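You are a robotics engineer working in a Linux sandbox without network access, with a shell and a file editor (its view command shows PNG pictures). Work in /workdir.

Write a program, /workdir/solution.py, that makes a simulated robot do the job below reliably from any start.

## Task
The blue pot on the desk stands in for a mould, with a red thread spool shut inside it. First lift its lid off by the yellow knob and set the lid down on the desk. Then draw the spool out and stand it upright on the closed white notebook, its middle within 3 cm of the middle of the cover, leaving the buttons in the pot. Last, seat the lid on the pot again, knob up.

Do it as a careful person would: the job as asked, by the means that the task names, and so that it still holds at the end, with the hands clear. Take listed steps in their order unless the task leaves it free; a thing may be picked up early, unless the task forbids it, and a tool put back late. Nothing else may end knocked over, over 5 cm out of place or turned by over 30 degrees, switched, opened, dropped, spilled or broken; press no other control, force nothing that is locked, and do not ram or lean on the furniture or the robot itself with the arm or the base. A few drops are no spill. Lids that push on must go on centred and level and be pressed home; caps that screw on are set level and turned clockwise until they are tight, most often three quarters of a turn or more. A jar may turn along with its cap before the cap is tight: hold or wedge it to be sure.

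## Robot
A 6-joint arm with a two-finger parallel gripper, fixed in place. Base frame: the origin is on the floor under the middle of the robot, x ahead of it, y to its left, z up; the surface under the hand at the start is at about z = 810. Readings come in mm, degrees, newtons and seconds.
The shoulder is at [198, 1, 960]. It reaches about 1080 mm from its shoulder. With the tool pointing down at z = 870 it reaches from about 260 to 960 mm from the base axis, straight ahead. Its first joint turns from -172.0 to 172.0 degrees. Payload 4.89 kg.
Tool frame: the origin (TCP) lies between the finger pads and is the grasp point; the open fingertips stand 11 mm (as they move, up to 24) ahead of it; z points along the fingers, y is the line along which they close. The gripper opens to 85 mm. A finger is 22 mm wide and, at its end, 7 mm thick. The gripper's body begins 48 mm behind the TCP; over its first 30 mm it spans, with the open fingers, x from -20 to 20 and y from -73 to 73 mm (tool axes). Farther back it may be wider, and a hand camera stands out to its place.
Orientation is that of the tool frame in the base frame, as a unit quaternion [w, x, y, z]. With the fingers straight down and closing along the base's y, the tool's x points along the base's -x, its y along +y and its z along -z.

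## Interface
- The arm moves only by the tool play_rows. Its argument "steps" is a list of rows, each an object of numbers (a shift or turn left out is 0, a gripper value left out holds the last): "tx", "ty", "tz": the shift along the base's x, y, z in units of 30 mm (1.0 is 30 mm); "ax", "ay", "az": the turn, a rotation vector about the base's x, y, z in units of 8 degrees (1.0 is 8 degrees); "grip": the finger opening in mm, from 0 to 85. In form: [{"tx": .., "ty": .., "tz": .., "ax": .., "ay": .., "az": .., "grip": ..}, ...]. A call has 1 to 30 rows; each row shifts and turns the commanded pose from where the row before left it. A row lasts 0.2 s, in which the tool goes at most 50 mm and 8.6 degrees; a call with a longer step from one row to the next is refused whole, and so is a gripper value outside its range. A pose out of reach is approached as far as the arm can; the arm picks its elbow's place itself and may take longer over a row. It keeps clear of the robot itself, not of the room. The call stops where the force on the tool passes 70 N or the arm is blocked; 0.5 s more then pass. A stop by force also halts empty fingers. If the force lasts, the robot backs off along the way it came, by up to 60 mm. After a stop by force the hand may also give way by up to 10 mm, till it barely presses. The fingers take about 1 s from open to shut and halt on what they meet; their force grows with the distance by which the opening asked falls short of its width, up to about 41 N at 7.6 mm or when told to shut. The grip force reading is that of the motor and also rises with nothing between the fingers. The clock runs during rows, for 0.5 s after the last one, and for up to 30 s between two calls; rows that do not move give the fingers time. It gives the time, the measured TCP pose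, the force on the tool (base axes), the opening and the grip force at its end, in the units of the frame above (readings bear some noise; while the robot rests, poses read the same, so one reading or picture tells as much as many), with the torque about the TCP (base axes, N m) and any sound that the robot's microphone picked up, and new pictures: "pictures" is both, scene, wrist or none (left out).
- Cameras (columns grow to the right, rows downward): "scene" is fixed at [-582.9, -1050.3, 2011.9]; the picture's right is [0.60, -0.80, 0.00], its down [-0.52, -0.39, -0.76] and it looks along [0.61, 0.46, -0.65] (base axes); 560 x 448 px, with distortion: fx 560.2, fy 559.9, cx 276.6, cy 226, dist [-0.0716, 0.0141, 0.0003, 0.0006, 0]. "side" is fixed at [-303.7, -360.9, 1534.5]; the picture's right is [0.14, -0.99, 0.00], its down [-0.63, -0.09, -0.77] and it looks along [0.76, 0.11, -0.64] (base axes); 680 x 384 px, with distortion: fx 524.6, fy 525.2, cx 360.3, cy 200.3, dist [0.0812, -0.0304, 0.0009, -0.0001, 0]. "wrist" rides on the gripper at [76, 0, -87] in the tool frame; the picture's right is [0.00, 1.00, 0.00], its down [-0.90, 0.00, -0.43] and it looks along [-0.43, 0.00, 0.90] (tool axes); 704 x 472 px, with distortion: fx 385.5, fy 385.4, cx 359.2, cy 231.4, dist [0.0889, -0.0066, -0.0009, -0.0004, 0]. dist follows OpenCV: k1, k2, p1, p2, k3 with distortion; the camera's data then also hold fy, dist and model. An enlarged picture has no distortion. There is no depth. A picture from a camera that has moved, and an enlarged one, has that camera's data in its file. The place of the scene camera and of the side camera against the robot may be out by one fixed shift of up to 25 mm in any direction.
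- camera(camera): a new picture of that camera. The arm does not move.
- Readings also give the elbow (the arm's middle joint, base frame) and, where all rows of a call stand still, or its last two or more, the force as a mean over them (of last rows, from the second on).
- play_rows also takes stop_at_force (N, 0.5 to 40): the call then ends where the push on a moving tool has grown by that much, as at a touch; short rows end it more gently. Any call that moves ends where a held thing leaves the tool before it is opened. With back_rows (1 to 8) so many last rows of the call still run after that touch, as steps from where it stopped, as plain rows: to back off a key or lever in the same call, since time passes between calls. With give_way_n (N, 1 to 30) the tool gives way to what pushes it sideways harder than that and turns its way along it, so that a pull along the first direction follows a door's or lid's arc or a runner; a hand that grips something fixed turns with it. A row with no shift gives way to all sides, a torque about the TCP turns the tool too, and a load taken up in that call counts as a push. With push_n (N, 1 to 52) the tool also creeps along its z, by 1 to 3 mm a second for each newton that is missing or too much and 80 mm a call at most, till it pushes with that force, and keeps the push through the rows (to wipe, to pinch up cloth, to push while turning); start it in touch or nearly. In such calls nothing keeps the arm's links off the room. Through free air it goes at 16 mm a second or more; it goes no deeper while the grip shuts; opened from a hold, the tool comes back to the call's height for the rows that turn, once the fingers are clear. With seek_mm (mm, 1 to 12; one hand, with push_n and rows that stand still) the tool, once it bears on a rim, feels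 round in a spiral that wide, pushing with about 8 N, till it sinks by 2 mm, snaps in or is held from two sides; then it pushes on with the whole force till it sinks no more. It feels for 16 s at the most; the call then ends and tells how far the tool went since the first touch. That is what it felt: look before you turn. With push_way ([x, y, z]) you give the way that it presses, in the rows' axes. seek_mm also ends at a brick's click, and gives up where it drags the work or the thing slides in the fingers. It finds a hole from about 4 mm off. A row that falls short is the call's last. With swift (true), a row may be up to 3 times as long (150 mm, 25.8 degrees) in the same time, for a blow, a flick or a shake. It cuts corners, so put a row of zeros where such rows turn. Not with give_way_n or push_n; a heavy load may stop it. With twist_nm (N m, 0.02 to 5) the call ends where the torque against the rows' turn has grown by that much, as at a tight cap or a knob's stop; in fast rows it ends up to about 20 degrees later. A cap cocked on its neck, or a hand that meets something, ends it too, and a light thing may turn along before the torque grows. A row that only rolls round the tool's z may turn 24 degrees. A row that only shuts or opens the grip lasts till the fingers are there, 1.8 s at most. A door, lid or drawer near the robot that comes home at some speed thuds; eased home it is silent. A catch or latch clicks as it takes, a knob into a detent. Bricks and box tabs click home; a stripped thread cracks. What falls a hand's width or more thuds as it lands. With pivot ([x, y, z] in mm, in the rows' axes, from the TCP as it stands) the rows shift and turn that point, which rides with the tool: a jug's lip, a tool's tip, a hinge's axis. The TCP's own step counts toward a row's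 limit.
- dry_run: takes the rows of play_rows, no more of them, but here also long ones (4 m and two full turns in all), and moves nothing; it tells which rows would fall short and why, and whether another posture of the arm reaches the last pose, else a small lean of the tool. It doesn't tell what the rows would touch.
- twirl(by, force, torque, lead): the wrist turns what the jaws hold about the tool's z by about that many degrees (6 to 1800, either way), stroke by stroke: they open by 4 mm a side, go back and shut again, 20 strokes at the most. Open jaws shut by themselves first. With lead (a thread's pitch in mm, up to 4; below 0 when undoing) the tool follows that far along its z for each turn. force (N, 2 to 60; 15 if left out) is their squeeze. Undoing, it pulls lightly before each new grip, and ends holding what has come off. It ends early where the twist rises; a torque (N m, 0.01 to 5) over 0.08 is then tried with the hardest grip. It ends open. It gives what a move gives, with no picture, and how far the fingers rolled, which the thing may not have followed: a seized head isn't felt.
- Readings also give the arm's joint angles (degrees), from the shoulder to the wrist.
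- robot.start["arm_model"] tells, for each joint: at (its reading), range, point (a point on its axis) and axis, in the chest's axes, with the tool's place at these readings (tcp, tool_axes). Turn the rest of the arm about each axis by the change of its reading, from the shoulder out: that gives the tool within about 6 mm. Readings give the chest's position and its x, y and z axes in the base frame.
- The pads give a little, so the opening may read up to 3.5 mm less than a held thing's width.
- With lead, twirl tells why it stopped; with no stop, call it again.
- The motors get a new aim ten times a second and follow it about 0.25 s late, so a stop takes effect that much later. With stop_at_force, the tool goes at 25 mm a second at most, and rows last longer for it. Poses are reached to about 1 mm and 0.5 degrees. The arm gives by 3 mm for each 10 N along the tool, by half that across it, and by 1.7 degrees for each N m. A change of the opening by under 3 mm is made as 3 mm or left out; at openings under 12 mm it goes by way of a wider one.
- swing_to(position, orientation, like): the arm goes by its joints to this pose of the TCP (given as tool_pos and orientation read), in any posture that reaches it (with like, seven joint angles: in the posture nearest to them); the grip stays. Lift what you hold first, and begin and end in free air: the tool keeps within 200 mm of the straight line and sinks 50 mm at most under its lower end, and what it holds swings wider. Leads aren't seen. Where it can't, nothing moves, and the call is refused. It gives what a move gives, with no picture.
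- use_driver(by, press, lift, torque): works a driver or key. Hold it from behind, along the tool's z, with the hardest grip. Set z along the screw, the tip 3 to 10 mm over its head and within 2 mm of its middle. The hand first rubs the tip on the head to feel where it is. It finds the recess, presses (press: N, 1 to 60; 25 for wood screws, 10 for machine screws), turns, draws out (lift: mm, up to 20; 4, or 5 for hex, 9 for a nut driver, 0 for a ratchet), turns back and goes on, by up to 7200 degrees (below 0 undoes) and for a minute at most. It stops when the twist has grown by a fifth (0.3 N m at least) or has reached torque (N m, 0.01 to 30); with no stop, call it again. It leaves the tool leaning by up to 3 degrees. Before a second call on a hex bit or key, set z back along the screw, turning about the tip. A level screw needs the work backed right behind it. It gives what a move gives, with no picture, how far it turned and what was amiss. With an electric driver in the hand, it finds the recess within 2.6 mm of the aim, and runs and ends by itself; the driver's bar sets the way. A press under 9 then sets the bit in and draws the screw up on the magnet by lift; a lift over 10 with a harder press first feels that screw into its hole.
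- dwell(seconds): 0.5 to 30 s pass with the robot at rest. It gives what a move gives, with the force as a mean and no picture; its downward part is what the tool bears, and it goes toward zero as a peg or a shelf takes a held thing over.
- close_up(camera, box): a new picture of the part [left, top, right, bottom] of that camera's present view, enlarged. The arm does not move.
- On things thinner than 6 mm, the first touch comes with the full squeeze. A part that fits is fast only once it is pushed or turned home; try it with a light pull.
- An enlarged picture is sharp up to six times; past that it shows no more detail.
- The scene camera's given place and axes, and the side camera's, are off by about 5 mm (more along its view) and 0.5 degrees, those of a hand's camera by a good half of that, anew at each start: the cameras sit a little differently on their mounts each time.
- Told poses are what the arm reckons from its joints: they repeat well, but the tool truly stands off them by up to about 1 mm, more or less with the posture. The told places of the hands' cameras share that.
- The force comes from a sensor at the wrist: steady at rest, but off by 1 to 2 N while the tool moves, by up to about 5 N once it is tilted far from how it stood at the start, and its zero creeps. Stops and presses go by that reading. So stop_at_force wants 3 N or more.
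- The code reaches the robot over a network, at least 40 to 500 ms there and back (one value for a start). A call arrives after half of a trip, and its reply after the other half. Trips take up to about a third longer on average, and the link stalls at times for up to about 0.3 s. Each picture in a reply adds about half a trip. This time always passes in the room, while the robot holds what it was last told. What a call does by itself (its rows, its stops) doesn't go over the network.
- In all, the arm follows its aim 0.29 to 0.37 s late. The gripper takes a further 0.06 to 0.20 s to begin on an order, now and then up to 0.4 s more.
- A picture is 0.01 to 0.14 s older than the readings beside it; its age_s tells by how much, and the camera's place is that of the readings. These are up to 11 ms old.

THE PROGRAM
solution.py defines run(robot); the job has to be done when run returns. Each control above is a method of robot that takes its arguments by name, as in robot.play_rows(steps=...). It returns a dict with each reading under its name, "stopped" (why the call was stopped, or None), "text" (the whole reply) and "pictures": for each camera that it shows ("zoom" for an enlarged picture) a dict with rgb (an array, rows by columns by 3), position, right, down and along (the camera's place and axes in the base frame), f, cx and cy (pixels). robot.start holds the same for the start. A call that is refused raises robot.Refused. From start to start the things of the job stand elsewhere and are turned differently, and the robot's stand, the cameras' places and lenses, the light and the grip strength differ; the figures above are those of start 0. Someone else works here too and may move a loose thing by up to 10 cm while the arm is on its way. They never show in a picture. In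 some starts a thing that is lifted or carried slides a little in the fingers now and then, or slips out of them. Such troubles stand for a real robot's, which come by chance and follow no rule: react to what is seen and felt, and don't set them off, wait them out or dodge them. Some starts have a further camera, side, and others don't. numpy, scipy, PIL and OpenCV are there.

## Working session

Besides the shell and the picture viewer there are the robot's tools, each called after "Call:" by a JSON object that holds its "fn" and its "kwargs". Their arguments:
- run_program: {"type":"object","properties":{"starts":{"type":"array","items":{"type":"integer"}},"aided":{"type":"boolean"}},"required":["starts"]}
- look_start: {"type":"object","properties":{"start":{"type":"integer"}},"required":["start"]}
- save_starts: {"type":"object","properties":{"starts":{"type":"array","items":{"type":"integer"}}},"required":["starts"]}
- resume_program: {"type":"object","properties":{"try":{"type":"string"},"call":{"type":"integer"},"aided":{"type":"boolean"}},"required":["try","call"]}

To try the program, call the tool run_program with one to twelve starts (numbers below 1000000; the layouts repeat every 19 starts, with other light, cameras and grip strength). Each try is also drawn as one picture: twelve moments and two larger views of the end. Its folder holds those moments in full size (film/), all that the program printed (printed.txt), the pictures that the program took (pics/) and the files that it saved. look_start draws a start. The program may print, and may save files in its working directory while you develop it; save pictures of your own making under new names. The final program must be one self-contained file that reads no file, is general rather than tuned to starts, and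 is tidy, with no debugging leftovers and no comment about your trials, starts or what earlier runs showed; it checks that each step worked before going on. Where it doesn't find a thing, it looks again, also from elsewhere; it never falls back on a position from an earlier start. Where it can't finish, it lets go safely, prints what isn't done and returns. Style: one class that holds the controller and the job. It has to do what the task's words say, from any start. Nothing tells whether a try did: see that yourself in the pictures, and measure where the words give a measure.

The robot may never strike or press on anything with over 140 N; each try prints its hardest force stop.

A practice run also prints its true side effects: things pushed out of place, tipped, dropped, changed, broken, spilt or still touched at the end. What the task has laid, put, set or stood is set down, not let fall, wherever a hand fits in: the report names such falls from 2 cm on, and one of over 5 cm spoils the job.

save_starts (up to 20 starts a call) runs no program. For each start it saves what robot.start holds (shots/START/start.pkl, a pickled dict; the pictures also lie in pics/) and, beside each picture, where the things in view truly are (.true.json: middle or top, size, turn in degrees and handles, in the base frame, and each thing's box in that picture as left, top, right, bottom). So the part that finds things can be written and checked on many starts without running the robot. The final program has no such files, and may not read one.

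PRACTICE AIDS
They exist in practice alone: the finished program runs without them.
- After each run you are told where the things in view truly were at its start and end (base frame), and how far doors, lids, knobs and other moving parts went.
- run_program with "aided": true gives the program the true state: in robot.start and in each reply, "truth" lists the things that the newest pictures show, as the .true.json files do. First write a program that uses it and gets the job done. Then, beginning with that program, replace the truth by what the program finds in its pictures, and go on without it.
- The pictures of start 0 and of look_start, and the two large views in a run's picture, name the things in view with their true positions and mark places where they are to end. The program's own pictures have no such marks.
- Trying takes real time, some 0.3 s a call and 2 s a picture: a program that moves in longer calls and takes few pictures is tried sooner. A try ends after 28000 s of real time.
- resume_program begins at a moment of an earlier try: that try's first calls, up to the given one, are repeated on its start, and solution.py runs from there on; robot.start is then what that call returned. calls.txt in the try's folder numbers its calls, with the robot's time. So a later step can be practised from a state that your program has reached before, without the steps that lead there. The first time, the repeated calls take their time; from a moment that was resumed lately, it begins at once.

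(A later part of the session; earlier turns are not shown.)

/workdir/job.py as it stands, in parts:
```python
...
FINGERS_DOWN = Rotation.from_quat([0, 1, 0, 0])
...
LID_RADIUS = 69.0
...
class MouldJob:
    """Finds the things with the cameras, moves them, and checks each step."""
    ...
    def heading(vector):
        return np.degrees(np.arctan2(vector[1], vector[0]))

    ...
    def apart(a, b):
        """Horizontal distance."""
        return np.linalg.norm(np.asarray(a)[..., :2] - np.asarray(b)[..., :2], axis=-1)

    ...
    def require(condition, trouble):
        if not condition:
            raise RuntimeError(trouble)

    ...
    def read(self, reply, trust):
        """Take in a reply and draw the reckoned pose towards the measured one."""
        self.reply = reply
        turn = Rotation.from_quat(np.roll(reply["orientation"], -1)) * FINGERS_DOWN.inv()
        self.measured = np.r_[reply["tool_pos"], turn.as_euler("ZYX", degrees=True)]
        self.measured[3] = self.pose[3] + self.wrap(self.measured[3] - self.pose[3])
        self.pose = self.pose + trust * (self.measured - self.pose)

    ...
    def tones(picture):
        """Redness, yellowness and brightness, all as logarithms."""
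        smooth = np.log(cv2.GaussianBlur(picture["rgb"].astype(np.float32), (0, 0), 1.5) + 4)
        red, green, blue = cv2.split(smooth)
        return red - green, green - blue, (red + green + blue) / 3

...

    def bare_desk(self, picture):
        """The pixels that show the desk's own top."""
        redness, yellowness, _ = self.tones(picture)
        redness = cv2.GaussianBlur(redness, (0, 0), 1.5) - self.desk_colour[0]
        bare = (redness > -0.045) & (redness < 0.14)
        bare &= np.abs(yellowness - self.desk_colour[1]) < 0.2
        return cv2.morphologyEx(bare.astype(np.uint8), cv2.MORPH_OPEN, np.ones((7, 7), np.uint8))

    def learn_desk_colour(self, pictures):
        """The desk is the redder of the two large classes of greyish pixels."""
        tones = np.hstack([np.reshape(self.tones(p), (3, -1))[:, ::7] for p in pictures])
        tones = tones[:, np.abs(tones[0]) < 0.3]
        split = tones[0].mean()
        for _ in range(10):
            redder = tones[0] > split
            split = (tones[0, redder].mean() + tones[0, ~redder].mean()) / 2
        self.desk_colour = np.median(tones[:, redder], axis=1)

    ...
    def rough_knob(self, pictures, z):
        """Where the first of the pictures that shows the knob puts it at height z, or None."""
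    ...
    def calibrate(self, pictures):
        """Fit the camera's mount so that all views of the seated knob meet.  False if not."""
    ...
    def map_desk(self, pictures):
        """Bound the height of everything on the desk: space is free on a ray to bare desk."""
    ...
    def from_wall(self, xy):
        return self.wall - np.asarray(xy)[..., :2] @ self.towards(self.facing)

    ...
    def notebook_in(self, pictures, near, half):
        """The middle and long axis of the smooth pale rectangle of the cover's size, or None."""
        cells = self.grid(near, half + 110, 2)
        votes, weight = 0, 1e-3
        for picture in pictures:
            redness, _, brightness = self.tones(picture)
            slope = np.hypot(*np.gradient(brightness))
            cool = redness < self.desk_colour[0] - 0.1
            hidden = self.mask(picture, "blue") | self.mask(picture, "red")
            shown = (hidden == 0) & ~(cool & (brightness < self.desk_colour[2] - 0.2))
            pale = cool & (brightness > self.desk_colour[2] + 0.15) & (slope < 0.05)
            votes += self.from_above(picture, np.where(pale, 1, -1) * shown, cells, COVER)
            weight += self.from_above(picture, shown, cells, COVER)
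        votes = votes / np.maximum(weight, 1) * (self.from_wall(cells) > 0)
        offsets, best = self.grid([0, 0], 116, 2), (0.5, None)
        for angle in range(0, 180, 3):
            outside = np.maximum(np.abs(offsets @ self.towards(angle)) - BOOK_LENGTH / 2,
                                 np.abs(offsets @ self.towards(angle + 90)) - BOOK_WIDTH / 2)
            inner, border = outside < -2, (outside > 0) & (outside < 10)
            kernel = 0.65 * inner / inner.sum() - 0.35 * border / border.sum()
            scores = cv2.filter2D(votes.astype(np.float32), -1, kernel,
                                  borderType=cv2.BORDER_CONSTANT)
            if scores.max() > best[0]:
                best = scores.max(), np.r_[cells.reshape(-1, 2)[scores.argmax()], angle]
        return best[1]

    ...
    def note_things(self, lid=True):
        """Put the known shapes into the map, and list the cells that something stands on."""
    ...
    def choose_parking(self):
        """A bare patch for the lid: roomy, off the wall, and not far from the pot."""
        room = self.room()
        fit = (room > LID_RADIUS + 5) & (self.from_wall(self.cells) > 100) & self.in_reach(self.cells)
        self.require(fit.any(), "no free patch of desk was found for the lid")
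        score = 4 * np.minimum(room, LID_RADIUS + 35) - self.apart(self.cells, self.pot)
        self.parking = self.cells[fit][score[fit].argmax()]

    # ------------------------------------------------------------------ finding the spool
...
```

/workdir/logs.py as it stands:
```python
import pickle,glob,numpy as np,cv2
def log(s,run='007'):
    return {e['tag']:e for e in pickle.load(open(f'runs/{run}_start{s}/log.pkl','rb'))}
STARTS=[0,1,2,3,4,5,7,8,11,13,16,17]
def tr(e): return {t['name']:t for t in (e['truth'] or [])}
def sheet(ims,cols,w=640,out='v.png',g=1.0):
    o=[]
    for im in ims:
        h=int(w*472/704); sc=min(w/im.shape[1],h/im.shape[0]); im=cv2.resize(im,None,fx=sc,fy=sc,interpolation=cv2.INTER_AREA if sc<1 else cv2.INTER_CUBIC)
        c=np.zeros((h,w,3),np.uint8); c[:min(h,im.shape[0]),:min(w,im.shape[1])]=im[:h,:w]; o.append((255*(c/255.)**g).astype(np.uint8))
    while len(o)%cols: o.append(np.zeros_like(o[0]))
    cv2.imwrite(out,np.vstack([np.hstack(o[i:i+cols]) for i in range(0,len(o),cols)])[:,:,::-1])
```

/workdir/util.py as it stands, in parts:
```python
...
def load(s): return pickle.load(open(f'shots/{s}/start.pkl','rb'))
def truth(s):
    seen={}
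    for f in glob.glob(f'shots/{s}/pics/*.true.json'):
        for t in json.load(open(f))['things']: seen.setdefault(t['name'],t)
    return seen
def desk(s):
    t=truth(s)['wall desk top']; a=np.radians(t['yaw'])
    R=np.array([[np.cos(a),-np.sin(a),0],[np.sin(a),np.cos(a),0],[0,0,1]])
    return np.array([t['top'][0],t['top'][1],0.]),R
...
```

```bash
cd /workdir; cat > t_off.py <<'E'
from logs import *; from util import *; from job import *; import time
np.set_printoptions(precision=1,suppress=True,linewidth=250)
class Rb:
    def __init__(s,st): s.start=st
def mk(s):
    j=MouldJob(Rb(load(s))); return j
if __name__=='__main__':
  for s in range(19):
    j=mk(s); st=j.robot.start; k=np.array(truth(s)['pot lid']['handles'][0]); o=[]
    for n,p in st['pictures'].items():
        r=j.rough_knob([p],KNOB_SEATED); o.append(f"{n}:{None if r is None else round(j.apart(r,k))}")
    ja=st['joint angles']
    print(s,j.pose,round(ja[0]-ja[-1]),round(j.heading(j.pose)),*o)
  ims=[]
  for s in STARTS:
    j=mk(s); L=log(s); P=lambda t:L[t]['pics']['wrist']; t0=time.time()
    ok=j.calibrate([P(t) for t in['cal0','cal1','cal2','cal3']])
    views=[P(t) for t in['survey0','cal0','cal1','cal2']]
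    j.learn_desk_colour(views); j.read({**L['cal2']},1); j.map_desk(views); f0=j.facing
    o,R=desk(s); views+=[P('survey1')]; j.map_desk(views)
    j.book=j.notebook_in(views,j.pot,600); T=tr(L['survey0'])['notebook']
    j.choose_parking(); j.note_things(lid=False)
    b1=j.notebook_in([P('book1')],j.book,110) if 'book1' in L else None
    print(s,ok,'%.1f'%j.lid_radius,j.desk_colour*100,j.facing,'%.0f'%(j.wall-(o+R[:,1]*200)@R[:,1]),'book',j.book-[*T['centre'][:2],T['yaw']%180],None if b1 is None else b1-j.book,'park',(j.parking-o[:2])@R[:2,:2],'%.1fs'%(time.time()-t0))
    im=cv2.applyColorMap(((j.heights-DESK)/190*255).astype(np.uint8),cv2.COLORMAP_TURBO); im[j.bare]=255
    im[j.apart(j.cells,j.parking)<10]=(0,0,255); im[np.abs(j.from_wall(j.cells))<2]=0
    if s in(0,1,5,17): ims.append(cv2.resize(im[::-1],None,fx=1.3,fy=1.3,interpolation=cv2.INTER_NEAREST))
  cv2.imwrite('v.png',np.hstack(ims))
E
python t_off.py
```

```text
0 [ 197.3 -400.1 1149.7   -0.2   -0.5   -0.1] 0 -64 scene:11 wrist:5 side:19
1 [ 109.1 -443.6 1112.5    0.     0.     0. ] 0 -76 scene:29 wrist:None side:19
2 [ 296.8 -475.5 1156.6    0.     0.     0. ] 0 -58 scene:10 wrist:2 side:18
3 [ 135.  -544.1 1166.5    0.     0.     0. ] 0 -76 scene:35 wrist:7 side:12
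4 [ 135.4 -492.  1112.3    0.     0.     0. ] 0 -75 scene:12 wrist:14 side:15
5 [ 152.1 -455.4 1161.7    0.1    0.    -0.1] 0 -72 scene:15 wrist:None side:15
6 [ 344.4 -304.  1175.1    0.     0.     0. ] 0 -41 scene:25 wrist:1 side:15
7 [ 325.6 -299.3 1120.1    0.2    0.    -0.1] 0 -43 scene:24 wrist:1 side:21
8 [ 291.2 -332.5 1103.5    0.     0.     0. ] 0 -49 scene:21 wrist:2 side:22
9 [ 302.6 -314.1 1134.8    0.     0.     0. ] 0 -46 scene:26 wrist:3 side:17
10 [ 156.1 -452.9 1171.8    0.    -0.1   -0.1] 0 -71 scene:11 wrist:7 side:None
11 [ 558.5 -185.7 1115.    -0.1   -0.1   -0.1] 0 -18 scene:24 wrist:None side:15
12 [ 549.2  -99.1 1180.3    0.     0.     0. ] 0 -10 scene:15 wrist:None side:8
13 [ 551.6  -99.9 1133.8    0.1   -0.     0.1] 0 -10 scene:17 wrist:None side:13
14 [ 472.1   44.3 1188.1    0.    -0.1    0. ] 0 5 scene:14 wrist:None side:3
15 [ 395.3 -262.2 1125.9   -0.     0.1    0. ] 0 -34 scene:9 wrist:6 side:10
16 [ 466.6   45.9 1163.6    0.1    0.     0. ] 0 6 scene:19 wrist:None side:24
17 [  49.   499.4 1205.3    0.     0.     0.1] 0 84 scene:18 wrist:None side:20
18 [ 485.5 -146.  1158.8    0.1    0.     0. ] 0 -17 scene:18 wrist:None side:17
0 True 70.0 [  7.8   2.  447.9] -45.41371897305102 24 book [-0.6 -0.1 90. ] [-2. -2.  0.] park [352.6 -59.8] 2.6s
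1 True 69.0 [  4.3   0.7 445.2] -44.640451774643026 23 book [  0.9   1.5 -89. ] [ 0. -2.  0.] park [141.9 116.3] 2.3s
2 True 69.6 [  6.4   2.  442.8] -45.14039380468904 24 book [ -0.2   1.1 -89. ] [ 0. -2.  0.] park [144.3 118.6] 2.4s
3 True 69.4 [ 10.2  -1.4 439.8] -45.306217035225416 21 book [ -0.1   2.  -89. ] [ 0. -2.  0.] park [145.1 118. ] 2.3s
4 True 70.0 [  6.7  -0.2 436.2] -44.6299340625429 23 book [  1.    1.6 -89. ] [ 0. -2.  0.] park [141.7 116.2] 2.3s
5 True 70.8 [ 11.4   0.8 454.6] -45.10014677182248 24 book [ -1.7  -0.7 -89. ] [2. 0. 0.] park [141.  115.9] 2.3s
7 True 70.1 [  7.3   2.1 446.2] -44.60756339826463 25 book [  1.4  -0.5 -89. ] [0. 0. 0.] park [141.5 116.6] 2.2s
8 True 69.2 [  4.    0.4 436.6] -45.145545472751195 21 book [ -2.3  -0.9 -89. ] [2. 0. 0.] park [144.4 118.5] 2.2s
11 True 70.1 [  8.2   1.5 437.5] -45.19884236601332 24 book [ -0.4  -1.6 -89. ] [0. 0. 0.] park [142.1 116.1] 2.3s
13 True 69.2 [  9.8   0.7 451.4] -45.078640296367176 21 book [  1.2   0.1 -89. ] [0. 0. 0.] park [141.2 116. ] 2.2s
16 True 68.7 [  7.6   4.4 428.4] -45.13302550649638 21 book [  0.2  -1.1 -89. ] [0. 0. 0.] park [141.4 116.1] 2.3s
17 True 69.4 [  8.9   1.5 466. ] 89.90347483699747 22 book [-0.1  0.1 91. ] [0. 0. 0.] park [139.9 117.1] 2.3s
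```

View /workdir/v.png

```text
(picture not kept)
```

```bash
cd /workdir; cat > t_mask.py <<'E'
from t_off import *
ims=[]
for s in (0,1,5,17):
    j=mk(s); L=log(s); P=lambda t:L[t]['pics']['wrist']
    views=[P(t) for t in['survey0','cal0','cal1','cal2']]
    j.learn_desk_colour(views)
    for p in views:
        m=j.bare_desk(p); im=(255*(p['rgb']/255.)**.7).astype(np.uint8); im[m>0]=(im[m>0]*.6+np.array([0,100,0])).astype(np.uint8); ims.append(im)
sheet(ims,4,w=450)
print(truth(0)['wall desk top'])
E
python t_mask.py
```

```text
{'name': 'wall desk top', 'top': [619.0, -124.0, 810.0], 'size': [1100.0, 400.0], 'yaw': -135.0}
```

View /workdir/v.png

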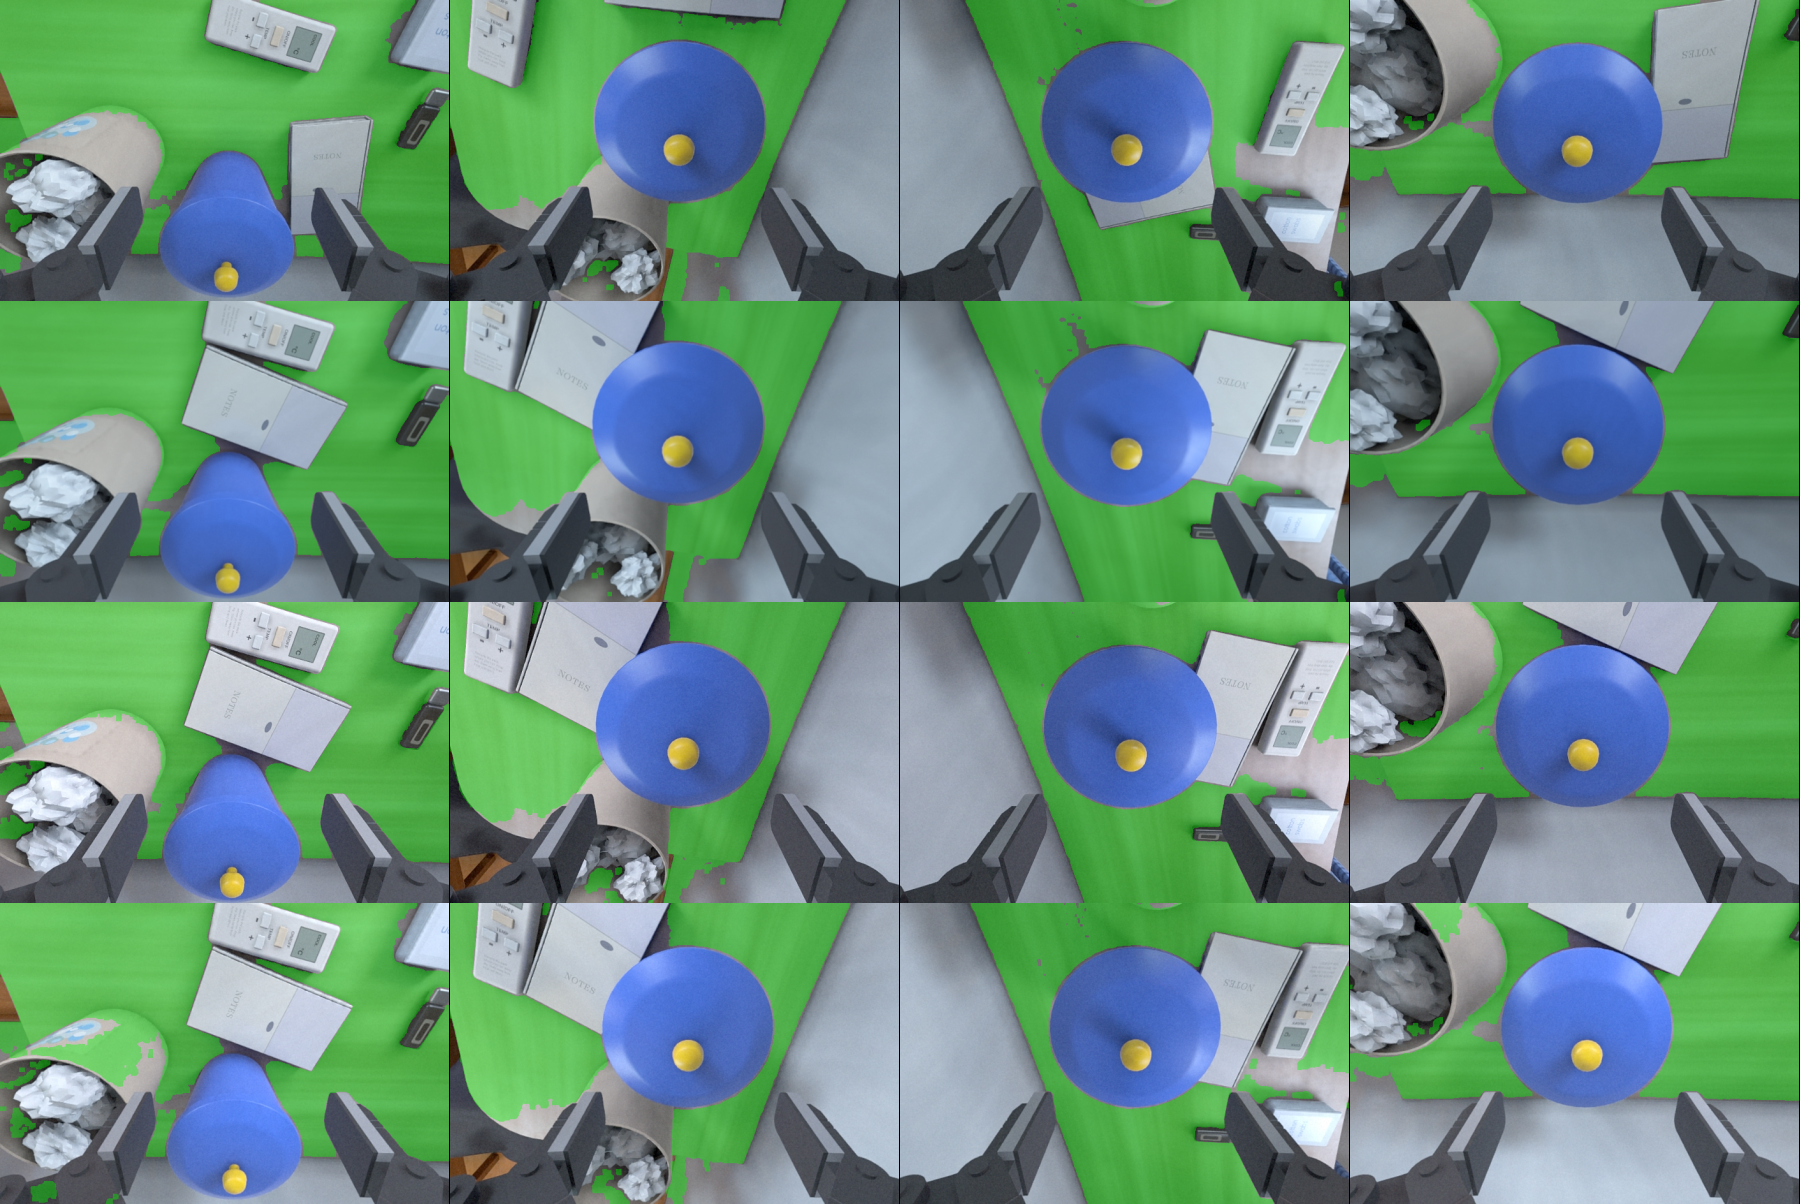

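```bash
cd /workdir; python - <<'E'
s=open('job.py').read()
a=s.index('    def bare_desk(self'); b=s.index('    def learn_desk_colour')
s=s[:a]+'''    def bare_desk(self, picture):
        """The pixels that show the desk's own top: large smooth regions of its colour."""
        redness, yellowness, brightness = self.tones(picture)
        redness = cv2.GaussianBlur(redness, (0, 0), 1.5) - self.desk_colour[0]
        smooth = (redness > -0.045) & (redness < 0.14) & (np.hypot(*np.gradient(brightness)) < 0.035)
        smooth &= np.abs(yellowness - self.desk_colour[1]) < 0.2
        kernel = np.ones((5, 5), np.uint8)
        count, regions = cv2.connectedComponents(
            cv2.morphologyEx(smooth.astype(np.uint8), cv2.MORPH_OPEN, kernel), connectivity=4)
        areas = np.bincount(regions.ravel(), minlength=count)
        means = np.bincount(regions.ravel(), redness.ravel(), count) / np.maximum(areas, 1)
        desk = (areas > 1500) & (means > -0.02) & (np.arange(count) > 0)
        return cv2.dilate(desk[regions].astype(np.uint8), kernel)

'''+s[b:]
open('job.py','w').write(s)
E
sed -i 's/for s in (0,1,5,17)/for s in (0,16,5,17)/' t_mask.py; python t_mask.py
```

```text
{'name': 'wall desk top', 'top': [619.0, -124.0, 810.0], 'size': [1100.0, 400.0], 'yaw': -135.0}
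```

View /workdir/v.png

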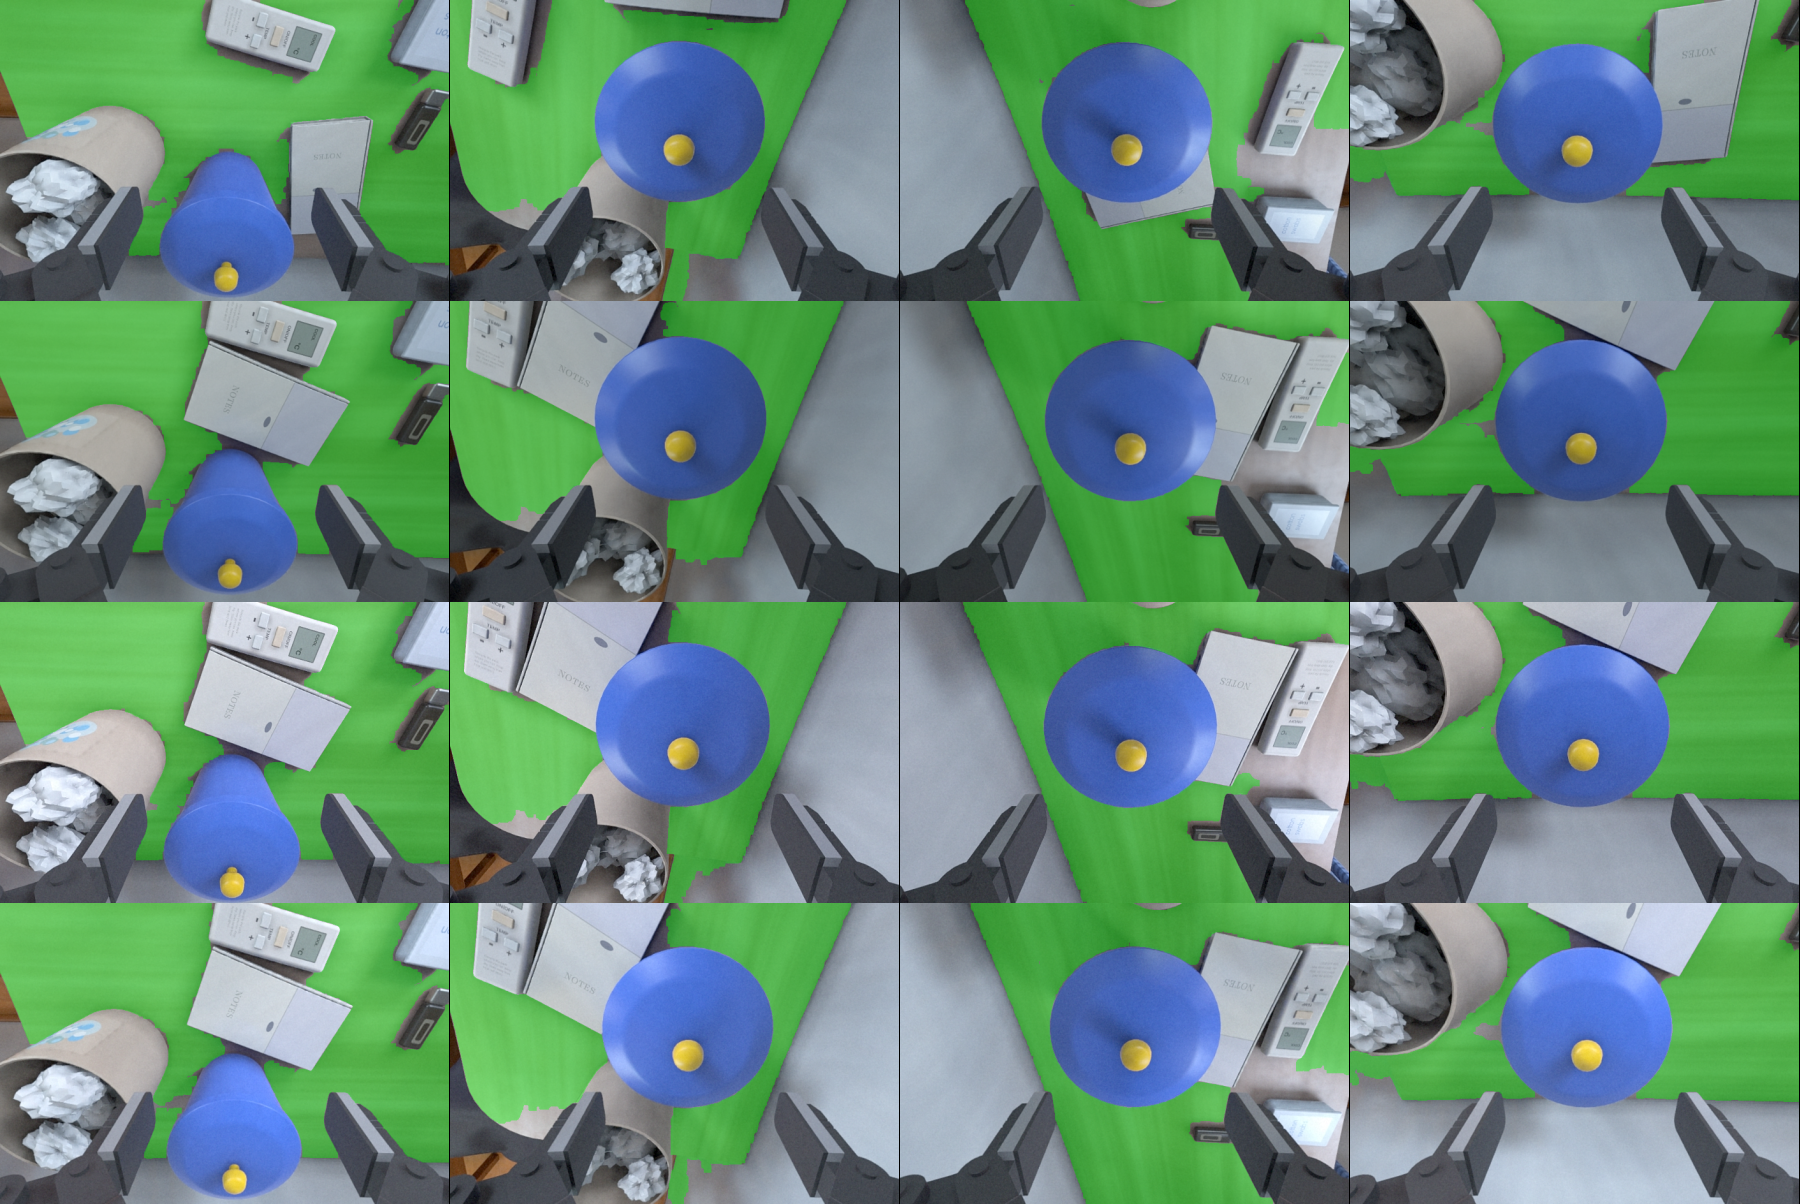

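```bash
cd /workdir; python - <<'E'
s=open('job.py').read()
s=s.replace('''        smooth = (redness > -0.045) & (redness < 0.14) & (np.hypot(*np.gradient(brightness)) < 0.035)
        smooth &= np.abs(yellowness - self.desk_colour[1]) < 0.2
''','''        slope = np.hypot(*np.gradient(brightness))
        smooth = (redness > -0.045) & (redness < 0.14) & (slope < max(0.035, 4 * np.median(slope)))
        smooth &= np.abs(yellowness - self.desk_colour[1]) < 0.2
''')
s=s.replace('''        self.require(fit.any(), "no free patch of desk was found for the lid")
        score = 4 * np.minimum(room, LID_RADIUS + 35) - self.apart(self.cells, self.pot)
''','''        self.require(fit.any(), "no free patch of desk was found for the lid")
        from_pot = np.abs(self.apart(self.cells, self.pot) - 3 * LID_RADIUS)
        score = 8 * np.minimum(room, LID_RADIUS + 30) - from_pot
''')
open('job.py','w').write(s)
E
cat > tail.py <<'E'


# ---- development logging only
import sys as _sys, pickle as _pickle, traceback as _tb, time as _time
_np = np
class _Proxy:
    def __init__(s, r):
        s.r = r; s.start = r.start; s.Refused = r.Refused; s.f = open('log.txt', 'w'); s.n = 0; s.T = {}; s.pics = []
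    def w(s, *a):
        print(*a, file=s.f, flush=True)
    def __getattr__(s, name):
        def call(**k):
            out = getattr(s.r, name)(**k); s.n += 1
            fr = _sys._getframe(1); st = []
            while fr and fr.f_code.co_name not in ('attempt', 'run'):
                st.append(fr.f_code.co_name); fr = fr.f_back
            st = [x for x in st[::-1] if x not in ('play', 'move', '<genexpr>', '<listcomp>')]
            ch = []
            for t in out.get('truth') or []:
                n = t['name']
                if 'centre' not in t or 'tissue' in n or 'button' in n or 'swab' == n[-4:] or 'key' in n: continue
                o = s.T.get(n)
                if (o is None and n in ('thread spool', 'pot', 'notebook')) or o is not None and (np.abs(np.subtract(o['centre'], t['centre'])).max() > 1.2 or abs(o.get('tilt', 0) - t.get('tilt', 0)) > 1.5):
                    ch.append(f"{n}{[int(x) for x in t['centre']]}y{t.get('yaw')}t{t.get('tilt')}"); s.T[n] = t
                s.T.setdefault(n, t)
            extra = [x for x in out['text'].split('\n') if x.split(':')[0] not in out and 'picture' not in x]
            if name == 'dry_run': s.w(s.n, 'dry', out['text'][:300]); return out
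            q = out.get('orientation'); ang = ''
            if q is not None:
                ang = np.round((Rotation.from_quat(np.roll(q, -1)) * FINGERS_DOWN.inv()).as_euler('ZYX', degrees=True)[:2]).astype(int).tolist()
            s.w(s.n, f"t{out.get('clock', 0):.0f}", '>'.join(st[-3:]), out.get('tool_pos'), ang, 'Fz', out.get('ft_force', [0, 0, 0])[2], 'g', out.get('grip_width'), (out.get('stopped') or '')[:40], *ch, *[e[:60] for e in extra])
            for c, p in (out.get('pictures') or {}).items():
                s.pics.append((s.n, '>'.join(st[-3:]), {**p, 'rgb': cv2.imencode('.png', p['rgb'])[1]}, {n: t for n, t in ((t['name'], t) for t in out.get('truth') or [])}))
            return out
        return call
def _watch(name, px):
    f = getattr(MouldJob, name)
    def g(self, *a, **k):
        t0 = _time.process_time()
        try: r = f(self, *a, **k)
        except Exception as e:
            if not getattr(e, 'seen', 0):
                px.w('   !!', name, repr(e)[:150] if isinstance(e, RuntimeError) else _tb.format_exc()); e.seen = 1
            raise
        if name not in _STEPS:
            show = r[:2] if name == 'locate_spool' else r
            with np.printoptions(precision=1, suppress=True, linewidth=200):
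                px.w('   ..', name, ' '.join(str(np.round(x, 2 if name == 'locate_spool' else 1)) if x is not None else 'None' for x in (show if isinstance(show, tuple) else [show])))
        return r
    g.__name__ = name
    setattr(MouldJob, name, g)
_STEPS = ('find_things', 'open_pot', 'stand_spool', 'close_pot', 'check_spool')
def run(robot):
    px = _Proxy(robot)
    for n in _STEPS + ('lid_in', 'circle_in', 'notebook_in', 'spool_top_in', 'deepest_yaw', 'locate_spool', 'hole_contrast', 'choose_bench'): _watch(n, px)
    job = MouldJob(px)
    try: _main(job)
    finally:
        st = {k: v for k, v in vars(job).items() if k not in ('robot', 'reply')}
        _pickle.dump((st, px.pics), open('log.pkl', 'wb'))
def _main(job): job.run()
E
cat job.py tail.py > solution.py; python -c "import solution"; python t_off.py | tail -12 | cut -c1-200
```

```text
0 True 70.0 [  7.8   2.  447.9] -45.41371897305102 27 book [-0.6 -0.1 90. ] [-2. -2.  0.] park [13.2 93. ] 2.8s
1 True 69.0 [  4.3   0.7 445.2] -44.640451774643026 25 book [  0.9   1.5 -89. ] [ 0. -2.  0.] park [107.9 105. ] 2.6s
2 True 69.6 [  6.4   2.  442.8] -45.14039380468904 25 book [ -0.2   1.1 -89. ] [ 0. -2.  0.] park [107.6 104.4] 2.5s
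3 True 69.4 [ 10.2  -1.4 439.8] -45.306217035225416 24 book [ -0.1   2.  -89. ] [ 0. -2.  0.] park [108.3 103.9] 2.4s
4 True 70.0 [  6.7  -0.2 436.2] -44.6299340625429 26 book [  1.    1.6 -89. ] [ 0. -2.  0.] park [107.8 104.9] 2.5s
5 True 70.8 [ 11.4   0.8 454.6] -45.10014677182248 27 book [ -1.7  -0.7 -89. ] [2. 0. 0.] park [107.1 104.6] 2.6s
7 True 70.1 [  7.3   2.1 446.2] -44.60756339826463 28 book [  1.4  -0.5 -89. ] [0. 0. 0.] park [107.6 105.3] 2.5s
8 True 69.2 [  4.    0.4 436.6] -45.145545472751195 24 book [ -2.3  -0.9 -89. ] [2. 0. 0.] park [107.6 104.4] 2.5s
11 True 70.1 [  8.2   1.5 437.5] -45.19884236601332 27 book [ -0.4  -1.6 -89. ] [0. 0. 0.] park [108.2 104.8] 2.7s
13 True 69.2 [  9.8   0.7 451.4] -45.078640296367176 24 book [  1.2   0.1 -89. ] [0. 0. 0.] park [107.3 104.7] 2.5s
16 True 68.7 [  7.6   4.4 428.4] -45.13302550649638 24 book [  0.2  -1.1 -89. ] [0. 0. 0.] park [107.4 104.8] 2.5s
17 True 69.4 [  8.9   1.5 466. ] 89.90347483699747 26 book [-0.1  0.1 91. ] [0. 0. 0.] park [107.9 101.1] 2.4s
```

Call:
{"fn": "run_program", "kwargs": {"starts": [1,0], "aided": true}}

```text
start 1: the program ran to its end; ended at 163 s after 72 calls; force stops 0; side effects: none; picture: runs/010_start1/film.png
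truly, at the start (base frame, mm): pot lid middle [409.0, -426.0, 960.0], turned -135.0 degrees; wall desk top top [583.0, -159.0, 810.0], turned -135.0 degrees; notebook middle [360.0, -315.0, 819.0], turned -67.0 degrees; pot middle [409.0, -426.0, 875.0], turned -135.0 degrees; crumpled tissue middle [248.0, -468.0, 957.0], turned -125.0 degrees; crumpled tissue middle [279.0, -535.0, 945.0], turned -161.0 degrees; crumpled tissue middle [272.0, -492.0, 904.0], turned -131.0 degrees; desk bin middle [261.0, -498.0, 882.0], turned -127.0 degrees; crumpled tissue middle [261.0, -497.0, 847.0], turned -135.0 degrees; remote plus key middle [290.0, -266.0, 829.0], slid to -0.0 (shut 0.0, open 2.0); remote minus key middle [279.0, -248.0, 829.0], slid to -0.0 (shut 0.0, open 2.0); remote power key middle [303.0, -246.0, 829.0], slid to -0.0 (shut 0.0, open 2.0); remote control middle [296.0, -250.0, 819.0], turned -60.0 degrees; notebook cover middle [361.0, -317.0, 828.0], turned to -0.0 degrees (shut 0.0, open 170.0)
truly, at the end (base frame, mm): pot lid middle [407.0, -425.0, 960.0], turned -134.0 degrees; wall desk top top [583.0, -159.0, 810.0], turned -135.0 degrees; thread spool middle [360.0, -315.0, 850.0], turned 167.0 degrees; notebook middle [360.0, -315.0, 819.0], turned -67.0 degrees; pot middle [409.0, -425.0, 875.0], turned -135.0 degrees; crumpled tissue middle [248.0, -468.0, 957.0], turned -125.0 degrees; crumpled tissue middle [272.0, -492.0, 904.0], turned -131.0 degrees; crumpled tissue middle [279.0, -535.0, 945.0], turned -161.0 degrees; remote plus key middle [290.0, -266.0, 829.0], slid to -0.0 (shut 0.0, open 2.0); notebook cover middle [361.0, -317.0, 828.0], turned to -0.0 degrees (shut 0.0, open 170.0); remote minus key middle [279.0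, -248.0, 829.0], slid to -0.0 (shut 0.0, open 2.0); remote power key middle [303.0, -246.0, 829.0], slid to -0.0 (shut 0.0, open 2.0); desk bin middle [261.0, -498.0, 882.0], turned -127.0 degrees; remote control middle [296.0, -250.0, 819.0], turned -60.0 degrees; crumpled tissue middle [261.0, -497.0, 847.0], turned -135.0 degrees; swab box lid middle [419.0, -115.0, 837.0], turned -147.0 degrees
truly, parts that move: remote plus key slides from 0 (shut) to 2 (open) mm: -0 at the start, -0 to -0 on the way, -0 at the end; remote minus key slides from 0 (shut) to 2 (open) mm: -0 at the start, -0 to -0 on the way, -0 at the end; remote power key slides from 0 (shut) to 2 (open) mm: -0 at the start, -0 to -0 on the way, -0 at the end; notebook cover turns from 0 (shut) to 170 (open) degrees: -0 at the start, -0 to -0 on the way, -0 at the end; right desk drawer slides from 0 (shut) to 290 (open) mm: 0 at the start, 0 to 0 on the way, 0 at the end; light switch turns from -5 (shut) to 5 (open) degrees: 5 at the start, 5 to 5 on the way, 5 at the end; left desk drawer slides from 0 (shut) to 290 (open) mm: 0 at the start, 0 to 0 on the way, 0 at the end
Done: the spool stands on the notebook and the lid is seated.

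start 0: the program ran to its end; ended at 158 s after 70 calls; force stops 0; side effects: none; picture: runs/010_start0/film.png
truly, at the start (base frame, mm): pot lid middle [444.0, -390.0, 960.0], turned -135.0 degrees; wall desk top top [619.0, -124.0, 810.0], turned -135.0 degrees; notebook middle [538.0, -283.0, 819.0], turned -129.0 degrees; pot middle [444.0, -390.0, 875.0], turned -135.0 degrees; crumpled tissue middle [284.0, -432.0, 957.0], turned -125.0 degrees; crumpled tissue middle [314.0, -499.0, 945.0], turned -161.0 degrees; crumpled tissue middle [307.0, -457.0, 904.0], turned -131.0 degrees; desk bin middle [296.0, -463.0, 882.0], turned -127.0 degrees; crumpled tissue middle [297.0, -461.0, 847.0], turned -135.0 degrees; remote plus key middle [325.0, -230.0, 829.0], slid to -0.0 (shut 0.0, open 2.0); remote minus key middle [314.0, -212.0, 829.0], slid to -0.0 (shut 0.0, open 2.0); remote power key middle [338.0, -211.0, 829.0], slid to -0.0 (shut 0.0, open 2.0); remote control middle [331.0, -215.0, 819.0], turned -60.0 degrees; water bottle middle [505.0, -372.0, 1491.0], turned -75.0 degrees
truly, at the end (base frame, mm): pot lid middle [445.0, -389.0, 960.0], turned -133.0 degrees; wall desk top top [619.0, -124.0, 810.0], turned -135.0 degrees; thread spool middle [536.0, -283.0, 850.0], turned -168.0 degrees; notebook middle [538.0, -283.0, 819.0], turned -129.0 degrees; pot middle [445.0, -389.0, 875.0], turned -135.0 degrees; notebook cover middle [537.0, -285.0, 828.0], turned to -0.0 degrees (shut 0.0, open 170.0); crumpled tissue middle [284.0, -432.0, 957.0], turned -125.0 degrees; crumpled tissue middle [307.0, -457.0, 904.0], turned -131.0 degrees; remote power key middle [338.0, -211.0, 829.0], slid to -0.0 (shut 0.0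, open 2.0); remote plus key middle [325.0, -230.0, 829.0], slid to -0.0 (shut 0.0, open 2.0); crumpled tissue middle [314.0, -499.0, 945.0], turned -161.0 degrees; remote control middle [331.0, -215.0, 819.0], turned -60.0 degrees; remote minus key middle [314.0, -212.0, 829.0], slid to -0.0 (shut 0.0, open 2.0); lip balm middle [546.0, -144.0, 817.0], turned -147.0 degrees; desk bin middle [296.0, -463.0, 882.0], turned -127.0 degrees; swab box lid middle [455.0, -80.0, 837.0], turned -147.0 degrees
truly, parts that move: remote plus key slides from 0 (shut) to 2 (open) mm: -0 at the start, -0 to -0 on the way, -0 at the end; remote minus key slides from 0 (shut) to 2 (open) mm: -0 at the start, -0 to -0 on the way, -0 at the end; remote power key slides from 0 (shut) to 2 (open) mm: -0 at the start, -0 to -0 on the way, -0 at the end; right desk drawer slides from 0 (shut) to 290 (open) mm: 0 at the start, 0 to 0 on the way, 0 at the end; notebook cover turns from 0 (shut) to 170 (open) degrees: -0 at the start, -0 to -0 on the way, -0 at the end; left desk drawer slides from 0 (shut) to 290 (open) mm: 0 at the start, 0 to 0 on the way, 0 at the end
Done: the spool stands on the notebook and the lid is seated.
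```

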